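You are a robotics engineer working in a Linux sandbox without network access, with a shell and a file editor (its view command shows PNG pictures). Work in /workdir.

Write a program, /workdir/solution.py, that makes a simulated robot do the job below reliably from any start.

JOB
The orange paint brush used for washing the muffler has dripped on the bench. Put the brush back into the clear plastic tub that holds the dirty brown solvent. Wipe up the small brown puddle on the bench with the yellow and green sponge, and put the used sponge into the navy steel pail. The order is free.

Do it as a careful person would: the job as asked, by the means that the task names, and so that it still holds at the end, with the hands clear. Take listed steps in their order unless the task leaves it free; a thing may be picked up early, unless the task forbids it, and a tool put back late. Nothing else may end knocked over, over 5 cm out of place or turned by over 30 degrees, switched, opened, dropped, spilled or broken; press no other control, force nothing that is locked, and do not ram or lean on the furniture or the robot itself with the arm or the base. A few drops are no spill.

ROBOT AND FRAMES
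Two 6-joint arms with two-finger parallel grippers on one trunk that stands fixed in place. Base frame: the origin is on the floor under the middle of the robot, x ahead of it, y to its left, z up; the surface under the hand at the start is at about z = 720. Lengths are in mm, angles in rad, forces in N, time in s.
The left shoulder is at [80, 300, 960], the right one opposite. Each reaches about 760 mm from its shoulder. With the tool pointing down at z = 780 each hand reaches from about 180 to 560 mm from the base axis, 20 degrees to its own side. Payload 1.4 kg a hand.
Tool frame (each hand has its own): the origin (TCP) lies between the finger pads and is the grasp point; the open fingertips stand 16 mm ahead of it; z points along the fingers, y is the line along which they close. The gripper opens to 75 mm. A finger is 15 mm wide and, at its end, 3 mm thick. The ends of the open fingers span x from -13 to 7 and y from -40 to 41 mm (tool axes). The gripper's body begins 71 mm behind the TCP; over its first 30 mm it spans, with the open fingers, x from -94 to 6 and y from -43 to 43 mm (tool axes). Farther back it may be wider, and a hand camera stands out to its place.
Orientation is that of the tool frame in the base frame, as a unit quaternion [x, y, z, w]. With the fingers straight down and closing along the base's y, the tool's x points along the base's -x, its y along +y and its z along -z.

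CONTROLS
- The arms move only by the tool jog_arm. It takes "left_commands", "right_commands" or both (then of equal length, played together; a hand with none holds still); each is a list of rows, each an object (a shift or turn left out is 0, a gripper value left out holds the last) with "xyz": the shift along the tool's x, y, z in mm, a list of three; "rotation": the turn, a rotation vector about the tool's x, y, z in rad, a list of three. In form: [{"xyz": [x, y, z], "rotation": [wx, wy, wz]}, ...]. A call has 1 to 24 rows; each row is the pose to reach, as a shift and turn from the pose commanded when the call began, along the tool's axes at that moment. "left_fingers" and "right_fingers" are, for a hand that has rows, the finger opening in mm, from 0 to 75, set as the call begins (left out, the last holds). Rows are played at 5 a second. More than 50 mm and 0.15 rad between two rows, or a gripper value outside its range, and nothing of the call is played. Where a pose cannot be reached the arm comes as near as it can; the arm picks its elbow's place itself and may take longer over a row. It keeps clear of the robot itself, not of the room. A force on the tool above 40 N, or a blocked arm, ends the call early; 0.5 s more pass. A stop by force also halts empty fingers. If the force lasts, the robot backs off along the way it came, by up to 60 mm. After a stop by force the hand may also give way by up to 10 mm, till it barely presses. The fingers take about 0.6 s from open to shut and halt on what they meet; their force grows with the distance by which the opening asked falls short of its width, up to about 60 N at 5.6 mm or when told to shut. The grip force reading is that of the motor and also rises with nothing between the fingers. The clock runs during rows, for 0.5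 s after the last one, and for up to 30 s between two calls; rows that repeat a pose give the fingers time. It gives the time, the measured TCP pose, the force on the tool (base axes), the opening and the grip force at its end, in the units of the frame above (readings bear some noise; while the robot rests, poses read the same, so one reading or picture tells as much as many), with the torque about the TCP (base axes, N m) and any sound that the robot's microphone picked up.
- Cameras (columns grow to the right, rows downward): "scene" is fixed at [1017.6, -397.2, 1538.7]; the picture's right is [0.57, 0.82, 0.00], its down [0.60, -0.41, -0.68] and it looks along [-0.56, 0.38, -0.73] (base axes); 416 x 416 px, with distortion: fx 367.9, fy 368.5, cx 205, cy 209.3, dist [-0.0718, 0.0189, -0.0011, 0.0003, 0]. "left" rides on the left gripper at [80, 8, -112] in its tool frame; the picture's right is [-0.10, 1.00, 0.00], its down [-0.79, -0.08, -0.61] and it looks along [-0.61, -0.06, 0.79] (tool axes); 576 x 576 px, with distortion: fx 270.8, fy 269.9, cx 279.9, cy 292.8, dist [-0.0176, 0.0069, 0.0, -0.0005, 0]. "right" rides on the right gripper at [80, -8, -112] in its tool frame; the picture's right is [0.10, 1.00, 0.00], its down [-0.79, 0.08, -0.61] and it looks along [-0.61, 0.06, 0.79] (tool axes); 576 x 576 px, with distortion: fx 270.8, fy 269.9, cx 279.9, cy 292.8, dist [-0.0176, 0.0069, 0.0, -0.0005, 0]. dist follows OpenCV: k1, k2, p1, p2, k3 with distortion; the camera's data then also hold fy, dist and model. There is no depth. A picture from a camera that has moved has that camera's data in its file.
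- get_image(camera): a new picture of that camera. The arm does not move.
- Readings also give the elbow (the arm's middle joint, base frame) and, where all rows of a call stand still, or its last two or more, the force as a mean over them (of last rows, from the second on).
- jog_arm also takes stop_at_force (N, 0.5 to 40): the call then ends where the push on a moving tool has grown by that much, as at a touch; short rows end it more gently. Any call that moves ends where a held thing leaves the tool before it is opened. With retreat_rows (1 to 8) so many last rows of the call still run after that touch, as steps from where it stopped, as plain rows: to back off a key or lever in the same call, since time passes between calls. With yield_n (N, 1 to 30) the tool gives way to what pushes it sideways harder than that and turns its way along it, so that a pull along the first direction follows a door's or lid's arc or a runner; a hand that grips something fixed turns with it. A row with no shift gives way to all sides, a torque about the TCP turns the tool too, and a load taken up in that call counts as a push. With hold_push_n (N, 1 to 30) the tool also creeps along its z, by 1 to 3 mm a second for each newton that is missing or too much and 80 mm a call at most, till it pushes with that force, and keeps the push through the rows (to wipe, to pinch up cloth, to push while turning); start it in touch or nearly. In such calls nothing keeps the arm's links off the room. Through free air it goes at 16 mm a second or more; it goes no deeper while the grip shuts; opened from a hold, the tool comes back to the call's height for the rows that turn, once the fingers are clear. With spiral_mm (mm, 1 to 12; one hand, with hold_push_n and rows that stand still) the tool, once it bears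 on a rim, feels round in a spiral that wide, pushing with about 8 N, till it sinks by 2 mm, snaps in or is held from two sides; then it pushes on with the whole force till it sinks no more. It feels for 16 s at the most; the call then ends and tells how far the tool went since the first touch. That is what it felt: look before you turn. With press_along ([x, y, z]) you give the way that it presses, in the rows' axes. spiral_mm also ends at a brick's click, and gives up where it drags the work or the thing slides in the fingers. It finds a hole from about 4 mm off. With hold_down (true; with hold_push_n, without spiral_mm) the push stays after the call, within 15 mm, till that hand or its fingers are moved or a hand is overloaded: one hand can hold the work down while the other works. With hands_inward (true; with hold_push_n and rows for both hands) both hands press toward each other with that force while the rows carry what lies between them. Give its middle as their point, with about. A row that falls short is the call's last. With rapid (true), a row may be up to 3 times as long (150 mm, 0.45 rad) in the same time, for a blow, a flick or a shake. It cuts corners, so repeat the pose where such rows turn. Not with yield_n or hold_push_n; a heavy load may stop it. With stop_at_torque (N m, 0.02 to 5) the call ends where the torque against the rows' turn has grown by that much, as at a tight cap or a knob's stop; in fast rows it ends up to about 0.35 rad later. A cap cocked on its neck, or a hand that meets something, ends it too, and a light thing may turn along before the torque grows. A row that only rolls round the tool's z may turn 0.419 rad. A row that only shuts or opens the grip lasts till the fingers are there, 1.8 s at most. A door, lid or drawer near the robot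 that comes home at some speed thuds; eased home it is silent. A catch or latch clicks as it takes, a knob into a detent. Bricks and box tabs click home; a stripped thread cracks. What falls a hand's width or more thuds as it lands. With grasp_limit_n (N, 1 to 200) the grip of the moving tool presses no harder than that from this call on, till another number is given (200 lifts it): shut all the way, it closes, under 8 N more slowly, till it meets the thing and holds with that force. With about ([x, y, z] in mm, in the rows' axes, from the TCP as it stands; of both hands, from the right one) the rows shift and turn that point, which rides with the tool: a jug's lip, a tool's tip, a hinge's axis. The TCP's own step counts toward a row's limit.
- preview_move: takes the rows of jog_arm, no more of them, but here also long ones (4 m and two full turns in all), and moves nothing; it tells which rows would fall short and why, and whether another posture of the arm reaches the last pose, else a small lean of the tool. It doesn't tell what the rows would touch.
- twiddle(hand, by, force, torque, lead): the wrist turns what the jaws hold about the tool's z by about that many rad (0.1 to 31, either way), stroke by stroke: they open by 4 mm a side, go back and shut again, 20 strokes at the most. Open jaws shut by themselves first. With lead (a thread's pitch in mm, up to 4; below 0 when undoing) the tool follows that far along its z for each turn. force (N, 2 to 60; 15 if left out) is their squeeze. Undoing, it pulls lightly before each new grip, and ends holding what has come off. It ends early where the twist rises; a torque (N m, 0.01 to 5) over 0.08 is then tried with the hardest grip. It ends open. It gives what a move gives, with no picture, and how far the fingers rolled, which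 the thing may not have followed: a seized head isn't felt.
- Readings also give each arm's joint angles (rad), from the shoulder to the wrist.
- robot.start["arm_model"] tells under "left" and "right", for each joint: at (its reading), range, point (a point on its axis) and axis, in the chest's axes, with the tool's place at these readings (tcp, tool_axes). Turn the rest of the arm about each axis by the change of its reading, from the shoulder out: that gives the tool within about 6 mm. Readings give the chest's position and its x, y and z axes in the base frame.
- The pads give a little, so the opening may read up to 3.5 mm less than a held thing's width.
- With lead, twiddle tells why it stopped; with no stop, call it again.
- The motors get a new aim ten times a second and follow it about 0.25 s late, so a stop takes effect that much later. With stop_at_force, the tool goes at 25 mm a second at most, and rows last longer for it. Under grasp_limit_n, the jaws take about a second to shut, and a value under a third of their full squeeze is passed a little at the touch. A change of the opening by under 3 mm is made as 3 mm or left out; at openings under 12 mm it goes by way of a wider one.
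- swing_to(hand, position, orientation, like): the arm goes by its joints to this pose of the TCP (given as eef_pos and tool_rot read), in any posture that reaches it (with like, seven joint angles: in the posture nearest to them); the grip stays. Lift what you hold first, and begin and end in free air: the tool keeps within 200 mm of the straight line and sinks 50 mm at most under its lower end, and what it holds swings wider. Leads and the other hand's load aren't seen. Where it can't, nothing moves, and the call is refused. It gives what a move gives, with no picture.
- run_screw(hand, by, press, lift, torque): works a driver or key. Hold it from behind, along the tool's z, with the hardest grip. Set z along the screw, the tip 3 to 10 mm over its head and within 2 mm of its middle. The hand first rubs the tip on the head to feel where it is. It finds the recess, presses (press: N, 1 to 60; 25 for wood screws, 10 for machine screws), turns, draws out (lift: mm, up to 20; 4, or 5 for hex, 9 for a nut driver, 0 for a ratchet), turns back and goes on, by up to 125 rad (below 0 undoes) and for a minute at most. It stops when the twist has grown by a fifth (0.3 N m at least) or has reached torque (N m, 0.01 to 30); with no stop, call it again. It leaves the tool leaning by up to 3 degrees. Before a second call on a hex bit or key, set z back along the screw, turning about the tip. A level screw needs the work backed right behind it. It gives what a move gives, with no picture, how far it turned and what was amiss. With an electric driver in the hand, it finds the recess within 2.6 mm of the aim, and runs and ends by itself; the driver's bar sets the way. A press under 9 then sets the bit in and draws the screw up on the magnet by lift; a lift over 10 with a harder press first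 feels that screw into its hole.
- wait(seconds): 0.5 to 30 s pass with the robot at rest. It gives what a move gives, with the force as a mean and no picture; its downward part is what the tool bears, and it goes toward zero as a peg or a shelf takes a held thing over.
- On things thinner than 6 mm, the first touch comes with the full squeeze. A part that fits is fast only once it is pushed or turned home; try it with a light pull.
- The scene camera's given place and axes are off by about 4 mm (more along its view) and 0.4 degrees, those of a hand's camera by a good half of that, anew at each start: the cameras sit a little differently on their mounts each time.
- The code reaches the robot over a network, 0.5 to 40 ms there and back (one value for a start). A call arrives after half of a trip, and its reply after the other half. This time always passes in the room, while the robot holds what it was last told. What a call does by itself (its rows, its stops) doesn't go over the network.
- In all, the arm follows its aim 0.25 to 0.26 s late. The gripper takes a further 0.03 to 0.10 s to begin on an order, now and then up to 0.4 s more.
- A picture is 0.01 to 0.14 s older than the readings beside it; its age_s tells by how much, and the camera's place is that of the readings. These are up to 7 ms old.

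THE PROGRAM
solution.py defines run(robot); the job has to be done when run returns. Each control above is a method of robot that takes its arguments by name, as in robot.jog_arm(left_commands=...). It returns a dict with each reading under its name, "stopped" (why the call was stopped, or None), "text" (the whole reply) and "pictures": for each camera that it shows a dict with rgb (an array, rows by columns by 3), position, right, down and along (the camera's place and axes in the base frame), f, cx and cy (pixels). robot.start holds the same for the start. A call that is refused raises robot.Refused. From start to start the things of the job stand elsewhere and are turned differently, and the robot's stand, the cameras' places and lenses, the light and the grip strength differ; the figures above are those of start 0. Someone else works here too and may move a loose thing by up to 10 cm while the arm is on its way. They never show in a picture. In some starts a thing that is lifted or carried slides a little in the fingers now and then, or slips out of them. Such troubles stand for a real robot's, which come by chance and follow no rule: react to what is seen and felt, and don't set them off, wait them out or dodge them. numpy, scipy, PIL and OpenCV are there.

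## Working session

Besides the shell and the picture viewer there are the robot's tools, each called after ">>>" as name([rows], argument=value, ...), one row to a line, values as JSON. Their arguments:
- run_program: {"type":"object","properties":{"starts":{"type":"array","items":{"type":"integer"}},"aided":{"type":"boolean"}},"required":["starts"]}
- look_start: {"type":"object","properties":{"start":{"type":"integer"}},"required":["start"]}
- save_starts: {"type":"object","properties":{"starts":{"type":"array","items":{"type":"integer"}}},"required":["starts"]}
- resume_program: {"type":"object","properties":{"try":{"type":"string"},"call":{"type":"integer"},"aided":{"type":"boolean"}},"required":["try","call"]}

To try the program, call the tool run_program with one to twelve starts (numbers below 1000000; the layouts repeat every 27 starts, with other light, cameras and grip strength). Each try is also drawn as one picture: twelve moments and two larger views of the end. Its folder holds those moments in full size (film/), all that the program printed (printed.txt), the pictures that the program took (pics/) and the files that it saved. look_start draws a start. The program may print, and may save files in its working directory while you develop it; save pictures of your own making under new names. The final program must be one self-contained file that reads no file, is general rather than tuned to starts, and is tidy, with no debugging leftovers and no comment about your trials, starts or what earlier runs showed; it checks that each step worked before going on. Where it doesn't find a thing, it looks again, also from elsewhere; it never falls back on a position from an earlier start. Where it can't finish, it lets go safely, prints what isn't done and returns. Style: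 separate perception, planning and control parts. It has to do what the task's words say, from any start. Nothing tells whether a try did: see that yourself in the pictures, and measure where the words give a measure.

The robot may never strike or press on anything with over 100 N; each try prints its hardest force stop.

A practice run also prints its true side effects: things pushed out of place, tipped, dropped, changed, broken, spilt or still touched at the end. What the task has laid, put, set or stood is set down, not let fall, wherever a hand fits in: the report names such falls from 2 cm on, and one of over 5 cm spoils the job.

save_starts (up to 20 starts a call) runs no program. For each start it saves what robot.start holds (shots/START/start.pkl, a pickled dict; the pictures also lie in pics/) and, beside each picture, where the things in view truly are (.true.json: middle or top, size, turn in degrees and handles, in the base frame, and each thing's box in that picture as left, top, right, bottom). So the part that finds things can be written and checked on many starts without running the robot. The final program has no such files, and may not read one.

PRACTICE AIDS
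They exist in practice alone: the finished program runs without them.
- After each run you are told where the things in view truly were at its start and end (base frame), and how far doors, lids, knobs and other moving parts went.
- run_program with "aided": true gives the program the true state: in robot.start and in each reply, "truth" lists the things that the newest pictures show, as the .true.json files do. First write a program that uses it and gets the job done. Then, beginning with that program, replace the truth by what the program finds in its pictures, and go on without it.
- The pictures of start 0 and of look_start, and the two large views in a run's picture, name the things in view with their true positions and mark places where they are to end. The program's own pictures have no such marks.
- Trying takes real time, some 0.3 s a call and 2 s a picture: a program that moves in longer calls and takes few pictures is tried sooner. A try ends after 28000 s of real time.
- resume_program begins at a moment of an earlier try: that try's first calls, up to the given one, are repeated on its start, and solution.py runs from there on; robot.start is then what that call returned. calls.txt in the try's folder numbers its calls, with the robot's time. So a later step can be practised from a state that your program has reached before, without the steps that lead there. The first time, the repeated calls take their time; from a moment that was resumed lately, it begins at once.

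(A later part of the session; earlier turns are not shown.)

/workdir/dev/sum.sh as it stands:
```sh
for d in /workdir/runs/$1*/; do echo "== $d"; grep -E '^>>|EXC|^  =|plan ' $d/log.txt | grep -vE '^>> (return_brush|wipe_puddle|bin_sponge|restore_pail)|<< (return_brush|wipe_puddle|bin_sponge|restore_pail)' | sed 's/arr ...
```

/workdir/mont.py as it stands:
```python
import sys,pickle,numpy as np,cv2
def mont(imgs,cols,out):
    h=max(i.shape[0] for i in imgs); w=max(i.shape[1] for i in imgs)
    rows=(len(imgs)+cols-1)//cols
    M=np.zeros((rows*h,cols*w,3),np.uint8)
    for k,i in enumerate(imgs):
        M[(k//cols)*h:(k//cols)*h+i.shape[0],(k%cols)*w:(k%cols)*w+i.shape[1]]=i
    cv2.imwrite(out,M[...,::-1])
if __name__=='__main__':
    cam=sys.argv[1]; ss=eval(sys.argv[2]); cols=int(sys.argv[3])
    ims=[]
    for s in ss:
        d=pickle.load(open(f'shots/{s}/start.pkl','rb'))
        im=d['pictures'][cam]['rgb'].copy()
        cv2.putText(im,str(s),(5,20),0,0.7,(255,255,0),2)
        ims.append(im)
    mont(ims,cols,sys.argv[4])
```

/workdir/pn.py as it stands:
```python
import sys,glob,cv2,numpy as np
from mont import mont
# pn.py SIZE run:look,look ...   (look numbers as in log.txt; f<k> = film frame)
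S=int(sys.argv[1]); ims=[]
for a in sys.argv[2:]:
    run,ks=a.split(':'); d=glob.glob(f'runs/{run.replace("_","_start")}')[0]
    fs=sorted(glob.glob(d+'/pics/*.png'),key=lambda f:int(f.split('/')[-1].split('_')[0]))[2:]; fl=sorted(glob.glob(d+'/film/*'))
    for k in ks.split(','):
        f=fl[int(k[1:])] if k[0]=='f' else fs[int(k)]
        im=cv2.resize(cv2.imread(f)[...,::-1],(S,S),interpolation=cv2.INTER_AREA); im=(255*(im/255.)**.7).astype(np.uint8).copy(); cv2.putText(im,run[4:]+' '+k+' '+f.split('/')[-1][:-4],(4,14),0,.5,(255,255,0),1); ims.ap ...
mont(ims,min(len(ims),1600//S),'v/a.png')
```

>>> run_program(starts=[135,137,141,143,149,152,153,154,155], aided=true)

```text
start 135: the program ran to its end; ended at 253 s after 166 calls; force stops 0; side effects: none; picture: runs/022_start135/film.png
truly, at the start (base frame, mm): orange paint brush middle [449.0, -155.0, 726.0], turned -38.0 degrees; clear plastic tub middle [409.0, 238.0, 749.0], turned 17.0 degrees; sponge middle [616.0, 162.0, 736.0]; navy steel pail middle [696.0, -130.0, 795.0], turned -110.0 degrees; chrome heat shield middle [725.0, 285.0, 728.0], turned -76.0 degrees; exhaust paint lid middle [725.0, 155.0, 722.0], turned -90.0 degrees
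truly, at the end (base frame, mm): orange paint brush middle [405.0, 261.0, 761.0], turned -73.0 degrees; clear plastic tub middle [409.0, 238.0, 749.0], turned 17.0 degrees; sponge middle [677.0, -139.0, 740.0]; navy steel pail middle [694.0, -131.0, 795.0], turned -109.0 degrees; chrome heat shield middle [725.0, 285.0, 728.0], turned -76.0 degrees
t253 real1372 pics53

start 137: the program ran to its end; ended at 275 s after 181 calls; force stops 0; side effects: none; picture: runs/022_start137/film.png
truly, at the start (base frame, mm): orange paint brush middle [411.0, -172.0, 726.0], turned -146.0 degrees; clear plastic tub middle [526.0, 257.0, 749.0], turned 26.0 degrees; sponge middle [654.0, -6.0, 736.0]; navy steel pail middle [627.0, -194.0, 795.0], turned -4.0 degrees; chrome heat shield middle [725.0, 235.0, 728.0], turned -76.0 degrees; exhaust paint lid middle [725.0, 105.0, 722.0], turned -90.0 degrees
truly, at the end (base frame, mm): orange paint brush middle [533.0, 236.0, 761.0], turned 105.0 degrees; clear plastic tub middle [526.0, 257.0, 749.0], turned 26.0 degrees; sponge middle [605.0, -203.0, 740.0]; navy steel pail middle [622.0, -197.0, 795.0], turned -1.0 degrees
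t275 real1403 pics57

start 141: the program ran to its end; ended at 317 s after 202 calls; force stops 0; side effects: none; picture: runs/022_start141/film.png
truly, at the start (base frame, mm): orange paint brush middle [386.0, -253.0, 726.0], turned 46.0 degrees; clear plastic tub middle [450.0, 240.0, 749.0], turned 33.0 degrees; sponge middle [608.0, 155.0, 736.0]; navy steel pail middle [685.0, -108.0, 795.0], turned -159.0 degrees; chrome heat shield middle [725.0, 235.0, 728.0], turned -76.0 degrees; exhaust paint lid middle [725.0, 105.0, 722.0], turned -90.0 degrees
truly, at the end (base frame, mm): orange paint brush middle [442.0, 259.0, 760.0], turned -57.0 degrees; clear plastic tub middle [450.0, 240.0, 749.0], turned 33.0 degrees; sponge middle [670.0, -119.0, 740.0]; navy steel pail middle [686.0, -111.0, 795.0], turned -151.0 degrees
t317 real1766 pics58

start 143: the program ran to its end; ended at 313 s after 227 calls; force stops 0; side effects: none; picture: runs/022_start143/film.png
truly, at the start (base frame, mm): orange paint brush middle [390.0, -185.0, 726.0], turned 122.0 degrees; clear plastic tub middle [414.0, 203.0, 749.0], turned -144.0 degrees; sponge middle [591.0, 74.0, 736.0]; navy steel pail middle [588.0, -176.0, 795.0], turned 77.0 degrees; chrome heat shield middle [725.0, 235.0, 728.0], turned -76.0 degrees; exhaust paint lid middle [725.0, 105.0, 722.0], turned -90.0 degrees
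truly, at the end (base frame, mm): orange paint brush middle [405.0, 219.0, 760.0], turned -54.0 degrees; clear plastic tub middle [414.0, 203.0, 749.0], turned -144.0 degrees; sponge middle [580.0, -173.0, 740.0]; navy steel pail middle [593.0, -167.0, 795.0], turned 89.0 degrees
t313 real1669 pics75

start 149: the program ran to its end; ended at 305 s after 197 calls; force stops 0; side effects: none; picture: runs/022_start149/film.png
truly, at the start (base frame, mm): orange paint brush middle [411.0, -120.0, 726.0], turned 163.0 degrees; clear plastic tub middle [535.0, 270.0, 749.0], turned -99.0 degrees; sponge middle [635.0, 114.0, 736.0]; navy steel pail middle [661.0, -108.0, 795.0], turned 76.0 degrees; chrome heat shield middle [725.0, 285.0, 728.0], turned -76.0 degrees; exhaust paint lid middle [725.0, 155.0, 722.0], turned -90.0 degrees
truly, at the end (base frame, mm): orange paint brush middle [510.0, 275.0, 762.0], turned -9.0 degrees; clear plastic tub middle [535.0, 270.0, 749.0], turned -99.0 degrees; sponge middle [643.0, -70.0, 740.0]; navy steel pail middle [653.0, -107.0, 795.0], turned 74.0 degrees
t305 real1492 pics61

start 152: the program ran to its end; ended at 348 s after 230 calls; force stops 0; side effects: none; picture: runs/022_start152/film.png
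truly, at the start (base frame, mm): orange paint brush middle [540.0, -145.0, 726.0], turned 82.0 degrees; clear plastic tub middle [386.0, 206.0, 749.0], turned 85.0 degrees; sponge middle [582.0, 138.0, 736.0]; navy steel pail middle [699.0, -118.0, 795.0], turned -101.0 degrees; chrome heat shield middle [725.0, 235.0, 728.0], turned -76.0 degrees; exhaust paint lid middle [725.0, 105.0, 722.0], turned -90.0 degrees
truly, at the end (base frame, mm): orange paint brush middle [368.0, 204.0, 760.0], turned -6.0 degrees; clear plastic tub middle [386.0, 206.0, 749.0], turned 85.0 degrees; sponge middle [661.0, -121.0, 740.0]; navy steel pail middle [690.0, -116.0, 795.0], turned -109.0 degrees
t348 real1756 pics72

start 153: the program ran to its end; ended at 240 s after 155 calls; force stops 0; side effects: none; picture: runs/022_start153/film.png
truly, at the start (base frame, mm): orange paint brush middle [395.0, -214.0, 726.0], turned -47.0 degrees; clear plastic tub middle [400.0, 287.0, 749.0], turned 139.0 degrees; sponge middle [578.0, 111.0, 736.0]; navy steel pail middle [672.0, -157.0, 795.0], turned 90.0 degrees; chrome heat shield middle [675.0, 285.0, 728.0], turned -76.0 degrees; exhaust paint lid middle [675.0, 155.0, 722.0], turned -90.0 degrees; copper exhaust gasket middle [750.0, 100.0, 722.0], turned -90.0 degrees; steel parts tray middle [810.0, 295.0, 734.0], turned -88.0 degrees
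truly, at the end (base frame, mm): orange paint brush middle [385.0, 270.0, 761.0], turned 49.0 degrees; clear plastic tub middle [400.0, 287.0, 749.0], turned 139.0 degrees; sponge middle [652.0, -161.0, 740.0]; navy steel pail middle [668.0, -156.0, 795.0], turned 91.0 degrees; chrome heat shield middle [675.0, 285.0, 728.0], turned -76.0 degrees; exhaust paint lid middle [675.0, 155.0, 722.0], turned -90.0 degrees
t240 real1193 pics48

start 154: the program ran to its end; ended at 240 s after 161 calls; force stops 0; side effects: none; picture: runs/022_start154/film.png
truly, at the start (base frame, mm): orange paint brush middle [392.0, -150.0, 726.0], turned 37.0 degrees; clear plastic tub middle [428.0, 193.0, 749.0], turned 84.0 degrees; sponge middle [627.0, 71.0, 736.0]; navy steel pail middle [653.0, -173.0, 795.0], turned 61.0 degrees; chrome heat shield middle [725.0, 235.0, 728.0], turned -76.0 degrees; exhaust paint lid middle [725.0, 105.0, 722.0], turned -90.0 degrees
truly, at the end (base frame, mm): orange paint brush middle [412.0, 193.0, 759.0], turned -6.0 degrees; clear plastic tub middle [428.0, 193.0, 749.0], turned 84.0 degrees; sponge middle [636.0, -155.0, 740.0]; navy steel pail middle [651.0, -174.0, 795.0], turned 68.0 degrees
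t240 real1274 pics51

start 155: the program ran to its end; ended at 274 s after 168 calls; force stops 0; side effects: none; picture: runs/022_start155/film.png
truly, at the start (base frame, mm): orange paint brush middle [377.0, -312.0, 726.0], turned 104.0 degrees; clear plastic tub middle [396.0, 187.0, 749.0], turned -31.0 degrees; sponge middle [591.0, 80.0, 736.0]; navy steel pail middle [686.0, -225.0, 795.0], turned -124.0 degrees; chrome heat shield middle [725.0, 185.0, 728.0], turned -76.0 degrees; exhaust paint lid middle [725.0, 55.0, 722.0], turned -90.0 degrees
truly, at the end (base frame, mm): orange paint brush middle [381.0, 174.0, 760.0], turned 60.0 degrees; clear plastic tub middle [396.0, 187.0, 749.0], turned -31.0 degrees; sponge middle [678.0, -230.0, 740.0]; navy steel pail middle [695.0, -223.0, 795.0], turned -116.0 degrees
t274 real1304 pics49
```

```bash
cd /workdir; dev/sum.sh 022 2600
```

```text
== /workdir/runs/022_start135/
>> survey t0; = find_puddle 1796, [477.7, 87.1], [ 90., 102.];>> take brush t24; plan brush left, [ 427.9, -139.3, 734.2], lean 25, cost 2.5; = drift [-0.5 -1.4];>> lean_brush t44; plan tub left, [393.1, 274.9, 779.6], lean 6, cost 0.0; plan tub left, [396.8, 281.5, 779.6], lean 6, cost 0.0; plan tub left, [396.3, 283.1, 781. ], lean 1, cost 0.0; = drift [-0.2 -0.9]; = find_anyhow [403.9 265.7 765.3] y-74 a0.99 s1.00 e3.6, pitch -18;>> take sponge t73; plan sponge left, [610.9, 162.4, 750.3], lean 12, cost 4.0; = drift [-1.6 1.2]; = wiping 1796 share 1.00 [88, 88];>> wipe t90; = puddle_remains 0;>> lay t143;>> move_pail t154; plan pail right, [ 638. , -140.3, 853.4], lean 35, cost 0.0; = drift [-1.2 0.1];>> take sponge t180; plan sponge right, [405.9, -25.8, 751. ], lean 0, cost 0.0; = drift [-2. -0.5];>> lower_sponge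 t199; plan pail right, [ 503.4, -176.9, 923.2], lean 9, cost 8.6; = drift [ 0.1 -2.1]; = sponge_in_pail True;>> move_pail t228; plan pail right, [ 422.4, -201.4, 803. ], lean 50, cost 0.0; = drift [-1. -0.3];>> clear_hands t248;

== /workdir/runs/022_start137/
>> survey t0; = find_puddle 1604, [490.4, 37.9], [88., 96.];>> take brush t24; plan brush right, [ 427.1, -166.1, 736.7], lean 5, cost 0.5; = drift [0.1 0.4];>> lay t40;>> take brush t53; plan brush left, [401.1, 12.6, 737. ], lean 0, cost 0.0; = drift [-1.2 -1.6];>> lean_brush t73; plan tub left, [539.9, 230.8, 777.8], lean 20, cost 0.0; = drift [-0.3 1.4]; = find_anyhow [536.7 242.6 761.5] y106 a0.93 s1.00 e4.6, pitch -20;>> take sponge t103; plan sponge left, [651. , 9.2, 740.2], lean 45, cost 4.5; = drift [0.9 1.3]; = wiping 1604 share 1.00 [88, 72];>> wipe t120; = puddle_remains 0;>> lay t166;>> move_pail t179; plan pail right, [ 572.8, -198.3, 855.2], lean 25, cost 0.0; = drift [ 0.7 -0.8];>> take sponge t203; plan sponge right, [406.9, -31.5, 751. ], lean 0, cost 0.0; = drift [0.1 1.4];>> lower_sponge t223; plan pail right, [ 498.7, -213.8, 923.9], lean 9, cost 7.7; = drift [ 0.1 -1.7]; = sponge_in_pail True;>> move_pail t251; plan pail right, [ 417.1, -231. , 803. ], lean 50, cost 0.0; = drift [-0.8 -1.3];>> clear_hands t270;

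== /workdir/runs/022_start141/
>> survey t0; = find_puddle 1731, [480.9, 35.5], [ 88., 100.];>> take brush t24; plan brush right, [ 374.9, -265.1, 737. ], lean 0, cost 0.0; = drift [-0.5 0.6];>> lay t39;>> take brush t55; plan brush left, [397.6, 14.9, 737. ], lean 0, cost 0.0; = drift [-0.6 -1.5];>> lean_brush t74; plan tub left, [429. , 269.9, 775.3], lean 20, cost 0.0; = drift [-0.9 0.6]; = find_anyhow [440. 259.6 763.5] y-57 a0.99 s1.00 e3.0, pitch -18;>> take sponge t96; plan sponge left, [602.4, 160.2, 750.3], lean 12, cost 4.0; = drift [-0.2 -0. ]; = wiping 1731 share 1.00 [72, 96, 64, 64];>> wipe t113; = puddle_remains 0;>> lay t203;>> move_pail t215; plan pail right, [ 626.1, -120.2, 853.4], lean 35, cost 0.0; = drift [1. 0.];>> take sponge t241; plan sponge right, [418.3, 11.2, 751. ], lean 0, cost 0.0; = drift [-1.6 1.4];>> lower_sponge t260; plan pail right, [ 493.3, -163.9, 925.1], lean 9, cost 6.5; = drift [ 0.7 -1.9]; = sponge_in_pail True;>> move_pail t290; plan pail right, [ 413.8, -192.7, 803. ], lean 50, cost 0.0; = drift [-0.6 -1.6];>> clear_hands t312;

== /workdir/runs/022_start143/
>> survey t0; = find_puddle 1780, [482.8, 26.7], [ 88., 102.];>> take brush t24; plan brush right, [ 397.6, -208. , 737. ], lean 0, cost 0.0; = drift [-1.9 0.2];>> lay t44;>> take brush t68; plan brush left, [399.7, 13.6, 737. ], lean 0, cost 0.0; = drift [ 0.9 -1. ];>> lean_brush t89; plan tub left, [398.5, 220.2, 779.6], lean 20, cost 0.0; = drift [ 1.6 -0.5]; = find_anyhow [410.8 208.4 762.1] y-55 a0.99 s1.00 e2.7, pitch -18;>> take sponge t112; plan sponge left, [588.8, 58.9, 750.3], lean 12, cost 4.0; = drift [ 0.7 -1.5]; = wiping 1780 share 1.00 [72, 56, 64];>> wipe t130; = puddle_remains 0;>> lay t208;>> move_pail t221; plan pail right, [ 527.2, -205.3, 855.2], lean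 25, cost 0.0; = drift [ 0.4 -1.7];>> take sponge t244; plan sponge right, [361., -45., 751.], lean 0, cost 0.0; = drift [-2.2 2.3];>> lower_sponge t262; plan pail right, [ 493.1, -209.8, 923.8], lean 9, cost 7.9; = drift [-0.3 -2.7]; = sponge_in_pail True;>> move_pail t291; plan pail right, [ 405.6, -226.7, 803. ], lean 50, cost 0.0; = drift [-0.8 0.1];>> clear_hands t309;

== /workdir/runs/022_start149/
>> survey t0; = find_puddle 1712, [485.6, 79. ], [ 86., 102.];>> take brush t24; plan brush right, [ 419.8, -126.1, 737. ], lean 0, cost 0.0; = drift [-0.5 0. ];>> lay t39;>> take brush t54; plan brush left, [402.6, 19.3, 735. ], lean 20, cost 2.0; = drift [0.1 0.2];>> lean_brush t73; plan tub left, [502.6, 267.8, 782.9], lean 9, cost 0.0; = drift [1.5 1.5]; = find_anyhow [519.3 265.3 764.2] y-10 a0.91 s1.00 e2.4, pitch -19;>> drag_sponge t96; plan sponge left, [641.7, 102.9, 758.8], lean 35, cost 0.0; = drift [ 0.9 -0.9];>> take sponge t117; plan sponge left, [527.2, 145.2, 747. ], lean 0, cost 0.0; = drift [0.8 1.7]; = wiping 1712 share 1.00 [88, 88];>> wipe t133; = puddle_remains 0;>> lay t186;>> move_pail t198; plan pail right, [ 604.4, -135.8, 854.4], lean 30, cost 0.0; = drift [ 0.1 -1.1];>> take sponge t224; plan sponge right, [402.6, -24.1, 751.2], lean 5, cost 0.5; = drift [-0.5 0.2];>> lower_sponge t242; plan pail right, [ 487.5, -124.9, 926.5], lean 7, cost 4.3; = drift [-0.7 1.2]; = sponge_in_pail True;>> move_pail t280; plan pail right, [ 400.3, -190.6, 803. ], lean 50, cost 0.0; = drift [-0.5 -1.1];>> clear_hands t300;

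== /workdir/runs/022_start152/
>> survey t0; = find_puddle 1783, [483.6, 37.2], [ 90., 102.];>> take brush t24; plan brush right, [ 543.3, -151. , 737.2], lean 15, cost 1.5; = drift [0.8 0.7];>> lay t43;>> take brush t67; plan brush left, [381.4, -16.8, 737. ], lean 0, cost 0.0; plan brush left, [403.2, -71.2, 736.7], lean 5, cost 0.5; plan brush left, [406.1, -76.6, 736.7], lean 5, cost 0.5; = drift [-1.2 -0.1];>> lean_brush t89; plan tub left, [356.8, 210.7, 779.6], lean 15, cost 0.0; = drift [-1.3 0.4]; = find_anyhow [370.3 206.3 762.8] y-5 a0.97 s1.00 e2.7, pitch -19;>> take sponge t110; plan sponge left, [580.4, 140.5, 748.7], lean 6, cost 2.0; = drift [ 1.1 -1.3]; = wiping 1783 share 1.00 [80, 88, 64, 64];>> wipe t128; = puddle_remains 0;>> lay t229;>> move_pail t241; plan pail right, [ 649.2, -130.5, 852.3], lean 40, cost 0.0; = drift [-0. 0.2];>> take sponge t268; plan sponge right, [419.3, -4.2, 751.3], lean 10, cost 1.7; = drift [-0.2 0.4];>> lower_sponge t289; plan pail right, [ 486.1, -171.7, 920. ], lean 9, cost 11.5; = drift [ 0.3 -1.9]; = sponge_in_pail True;>> move_pail t320; plan pail right, [ 406.1, -191.9, 803. ], lean 50, cost 0.0; = drift [-1.6 -0.5];>> clear_hands t342;

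== /workdir/runs/022_start153/
>> survey t0; = find_puddle 1613, [434. , 85.2], [86., 98.];>> take brush t24; plan brush left, [ 381.3, -195.4, 733.4], lean 30, cost 3.0; plan brush left, [ 336.6, -170.4, 735.7], lean 15, cost 1.5; = drift [-0.3 -1.4];>> lean_brush t46; plan tub left, [381.5, 262.2, 782.2], lean 5, cost 0.0; = drift [-1. 0.8]; = find_anyhow [390.2 277.9 766. ] y49 a0.83 s1.00 e3.0, pitch -18;>> take sponge t70; plan sponge left, [578.3, 122.1, 745. ], lean 20, cost 2.0; = drift [1.3 3.2]; = wiping 1613 share 1.00 [96, 80];>> wipe t85; = puddle_remains 0;>> lay t131;>> move_pail t143; plan pail right, [ 612.8, -170.8, 854.4], lean 30, cost 0.0; = drift [-0.3 0.1];>> take sponge t168; plan sponge right, [352.1, -53.1, 751. ], lean 0, cost 0.0; = drift [-1. -0.7];>> lower_sponge t187; plan pail right, [ 491.4, -193.8, 923.7], lean 9, cost 8.0; = drift [-0.1 -1.7]; = sponge_in_pail True;>> move_pail t215; plan pail right, [ 410.4, -212.7, 803. ], lean 50, cost 0.0; = drift [-1.2 -0.4];>> clear_hands t235;

== /workdir/runs/022_start154/
>> survey t0; = find_puddle 1754, [477., 33.], [ 88., 102.];>> take brush t24; plan brush left, [ 373.1, -159.3, 740.3], lean 12, cost 4.0; = drift [-0.6 -0.3];>> lean_brush t46; plan tub left, [387.7, 195.1, 779.5], lean 21, cost 0.0; plan tub left, [386.6, 195.3, 777.6], lean 15, cost 0.0; = drift [-1.3 0.4]; = find_anyhow [411.1 191.4 763. ] y-6 a0.99 s1.00 e2.7, pitch -18;>> take sponge t68; plan sponge left, [616.5, 75.4, 743.4], lean 30, cost 3.0; = drift [0.1 1.6]; = wiping 1754 share 1.00 [88, 72];>> wipe t84; = puddle_remains 0;>> lay t130;>> move_pail t141; plan pail right, [ 585.2, -189.7, 855.2], lean 25, cost 0.0; = drift [-1.3 0.1];>> take sponge t166; plan sponge right, [398.9, -9.3, 751. ], lean 0, cost 0.0; =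 drift [-0.8 1.1];>> lower_sponge t185; plan pail right, [ 514.8, -161.2, 928.4], lean 12, cost 5.8; = drift [ 0.7 -1.4]; = sponge_in_pail True;>> move_pail t216; plan pail right, [ 421.1, -224.3, 803. ], lean 50, cost 0.0; = drift [-1. -0.];>> clear_hands t235;

== /workdir/runs/022_start155/
>> survey t0; = find_puddle 1726, [478.2, -21.3], [ 88., 102.];>> take brush t24; plan brush right, [ 374.8, -334.7, 737. ], lean 0, cost 0.0; = drift [-1.5 0.2];>> lay t40;>> take brush t58; plan brush left, [398.2, -75.7, 736.7], lean 5, cost 0.5; = drift [ 0.3 -1.1];>> lean_brush t76; plan tub left, [378.1, 155.4, 782. ], lean 15, cost 0.0; = drift [-0.4 -0.3]; = find_anyhow [385.5 168.1 764. ] y59 a0.98 s1.00 e3.5, pitch -18;>> take sponge t100; plan sponge left, [588.1, 77.1, 744.2], lean 25, cost 2.5; = drift [ 0.4 -0.7]; = wiping 1726 share 1.00 [96, 80];>> wipe t115; = puddle_remains 0;>> lay t163;>> move_pail t174; plan pail right, [ 617.7, -243.7, 855.2], lean 25, cost 0.0; = drift [ 3.8 -2. ];>> take sponge t200; plan sponge right, [426.7, -90.6, 751. ], lean 0, cost 0.0; = drift [-2.8 3.9];>> lower_sponge t219; plan pail right, [ 516.6, -253.7, 922.6], lean 9, cost 8.9; = drift [-0.6 -3.8]; = sponge_in_pail True;>> move_pail t250; plan pail right, [ 428.5, -267.7, 803. ], lean 50, cost 0.0; = drift [-1. -1.3];>> clear_hands t270;
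```

```bash
cd /workdir && python3 pn.py 530 022_135:f11 022_137:f11 022_141:f11 022_143:f11 022_149:f11 022_152:f11 022_153:f11 022_154:f11 022_155:f11; ls runs/022_start135/film; grep -h "take>fingers" runs/022_*/log.txt | sed 's/.* w / /' | tr '\n' ' '
```

```text
00_0s.png
01_24s.png
02_44s.png
03_61s.png
04_89s.png
05_104s.png
06_117s.png
07_151s.png
08_186s.png
09_214s.png
10_235s.png
11_253s.png
 16.1 g 27.6    37.3 g 6.4    43.9 g 5.9    15.5 g 27.3    16.1 g 28.4    48.7 g 6.4    41.7 g 7.1    15.6 g 28.1    15.6 g 25.9    37.1 g 6.9    42.1 g 6.3    16.3 g 29.3    15.5 g 31.1    32.9 g 5.7    40.7 g 6.9    15.6 g 28.0    15.8 g 29.1    48.8 g 6.2    43.1 g 5.5    16.6 g 27.3    15.4 g 27.1    42.1 g 6.5    47.1 g 6.2    16.0 g 29.5    44.4 g 6.3    42.0 g 6.1    17.1 g 26.3    48.3 g 6.0    42.9 g 6.7    15.8 g 26.2    15.5 g 29.4    46.2 g 6.3    42.5 g 6.2   
```

View /workdir/v/a.png

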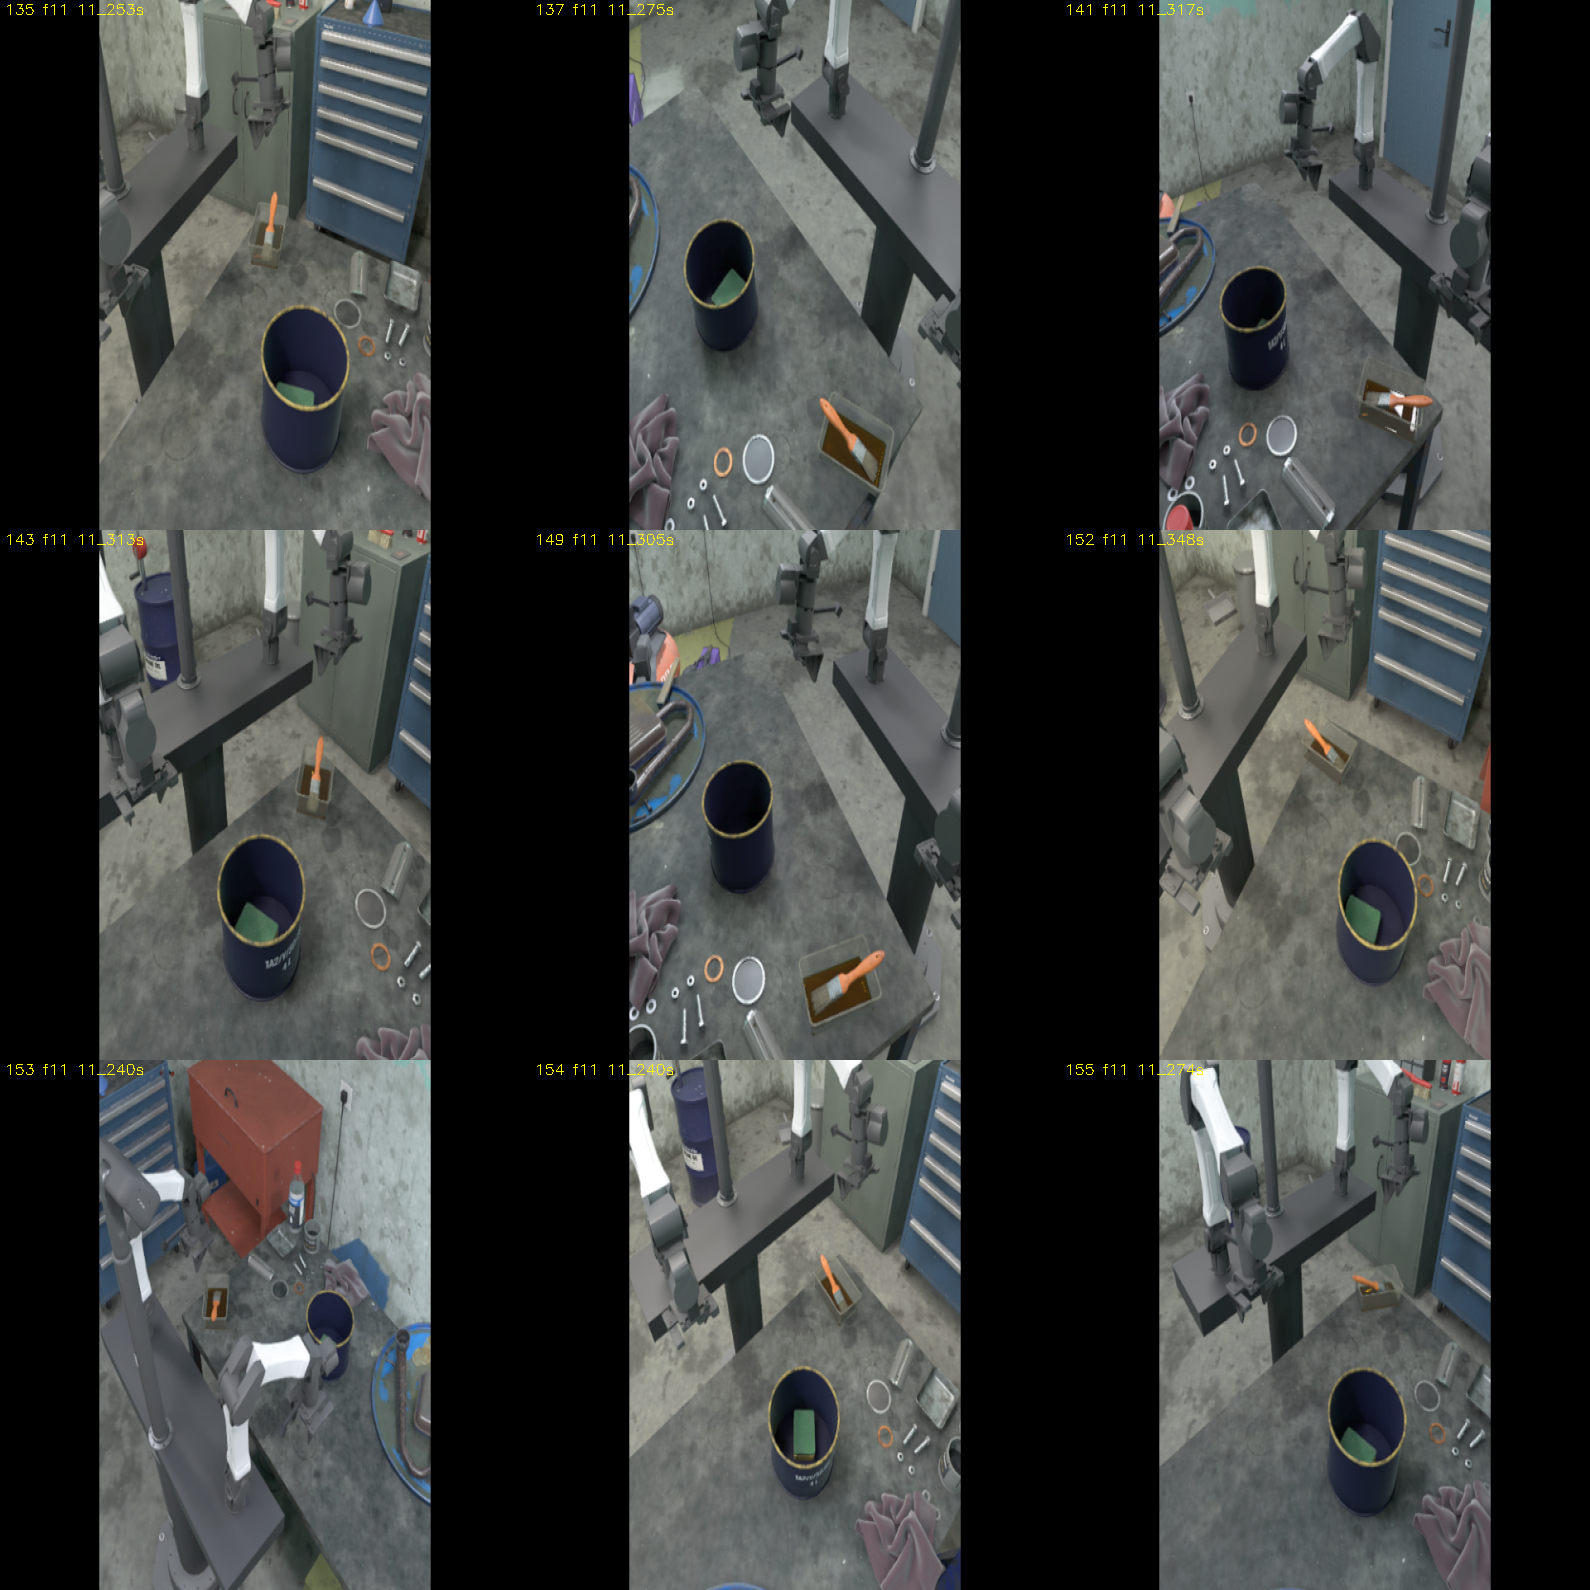

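```bash
cd /workdir && cat dev/vrem.py; OMP_NUM_THREADS=1 python3 dev/vrem.py 022_135 022_137 022_141 022_143 022_149 022_152 022_153 022_154 022_155
```

```text
exec(open('/workdir/dev/runviews.py').read())
rows=[]
def col(b,c): 
    im=cv2.applyColorMap(np.clip((b+.05)/.35*255,0,255).astype(np.uint8),cv2.COLORMAP_TURBO); im[c==0]=0; return cv2.resize(im,(225,225),interpolation=cv2.INTER_NEAREST)
for run in sys.argv[1:]:
    V=run_views(run); T=survey_things(V); P=puddle_of(V); sh=Sheet.around(P.mean(0),90.,2.)
    b,c=brown_stain(V[:9],sh,list(T.values())); place=np.zeros(b.shape,bool); place[tuple(np.clip(np.round(sh.to_cells(P)).astype(int),0,len(b)-1).T[::-1])]=1
    print(run,'before',np.percentile(b[place],[5,50,95])); row=[col(b,c)]
    for L,n in checks(run)[:6]:
        a,c=brown_stain([V[i] for i in L],sh,[T['tub'],T['pail']]); print('   ',L,n,'after',np.percentile(a[place&(c>0)],[5,50,95,100]).round(3)); row.append(col(a,c))
    while len(row)<7: row.append(row[0]*0)
    cv2.putText(row[0],run,(3,14),0,.5,(255,255,255),1); rows.append(np.hstack(row))
cv2.imwrite('/workdir/v/a.png',np.vstack(rows))
022_135 before [0.08 0.15 0.17]
    [31, 32, 33, 34, 35, 36, 37, 40, 41, 42, 45, 46, 47, 49, 51, 53] 0 after [0.01 0.02 0.03 0.04]
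022_137 before [0.08 0.15 0.16]
    [35, 37, 39, 40, 41, 42, 43, 46, 47, 48, 49, 50, 51, 53, 55, 57] 0 after [-0.    0.01  0.02  0.03]
022_141 before [0.08 0.15 0.17]
    [35, 38, 39, 40, 41, 42, 43, 46, 47, 48, 50, 51, 52, 54, 56, 58] 0 after [0.01 0.02 0.03 0.03]
022_143 before [0.08 0.15 0.17]
    [51, 54, 57, 58, 59, 60, 61, 64, 65, 66, 67, 68, 69, 71, 73, 75] 0 after [-0.    0.01  0.02  0.03]
022_149 before [0.07 0.15 0.17]
    [37, 38, 40, 41, 42, 43, 44, 47, 48, 49, 53, 54, 55, 57, 59, 61] 0 after [0.   0.01 0.02 0.03]
022_152 before [0.08 0.15 0.18]
    [48, 49, 50, 51, 52, 53, 54, 58, 59, 60, 64, 65, 66, 68, 70, 72] 0 after [0.01 0.02 0.03 0.05]
022_153 before [0.07 0.15 0.17]
    [26, 27, 28, 29, 30, 31, 32, 35, 36, 37, 40, 41, 42, 44, 46, 48] 0 after [0.   0.01 0.02 0.03]
022_154 before [0.08 0.15 0.17]
    [30, 31, 32, 33, 34, 35, 36, 39, 40, 41, 44, 45, 46, 48, 49, 51] 0 after [0.01 0.02 0.03 0.04]
022_155 before [0.08 0.14 0.17]
    [29, 30, 31, 32, 33, 34, 35, 38, 39, 40, 42, 43, 44, 46, 48, 50] 0 after [-0.    0.01  0.03  0.03]
```

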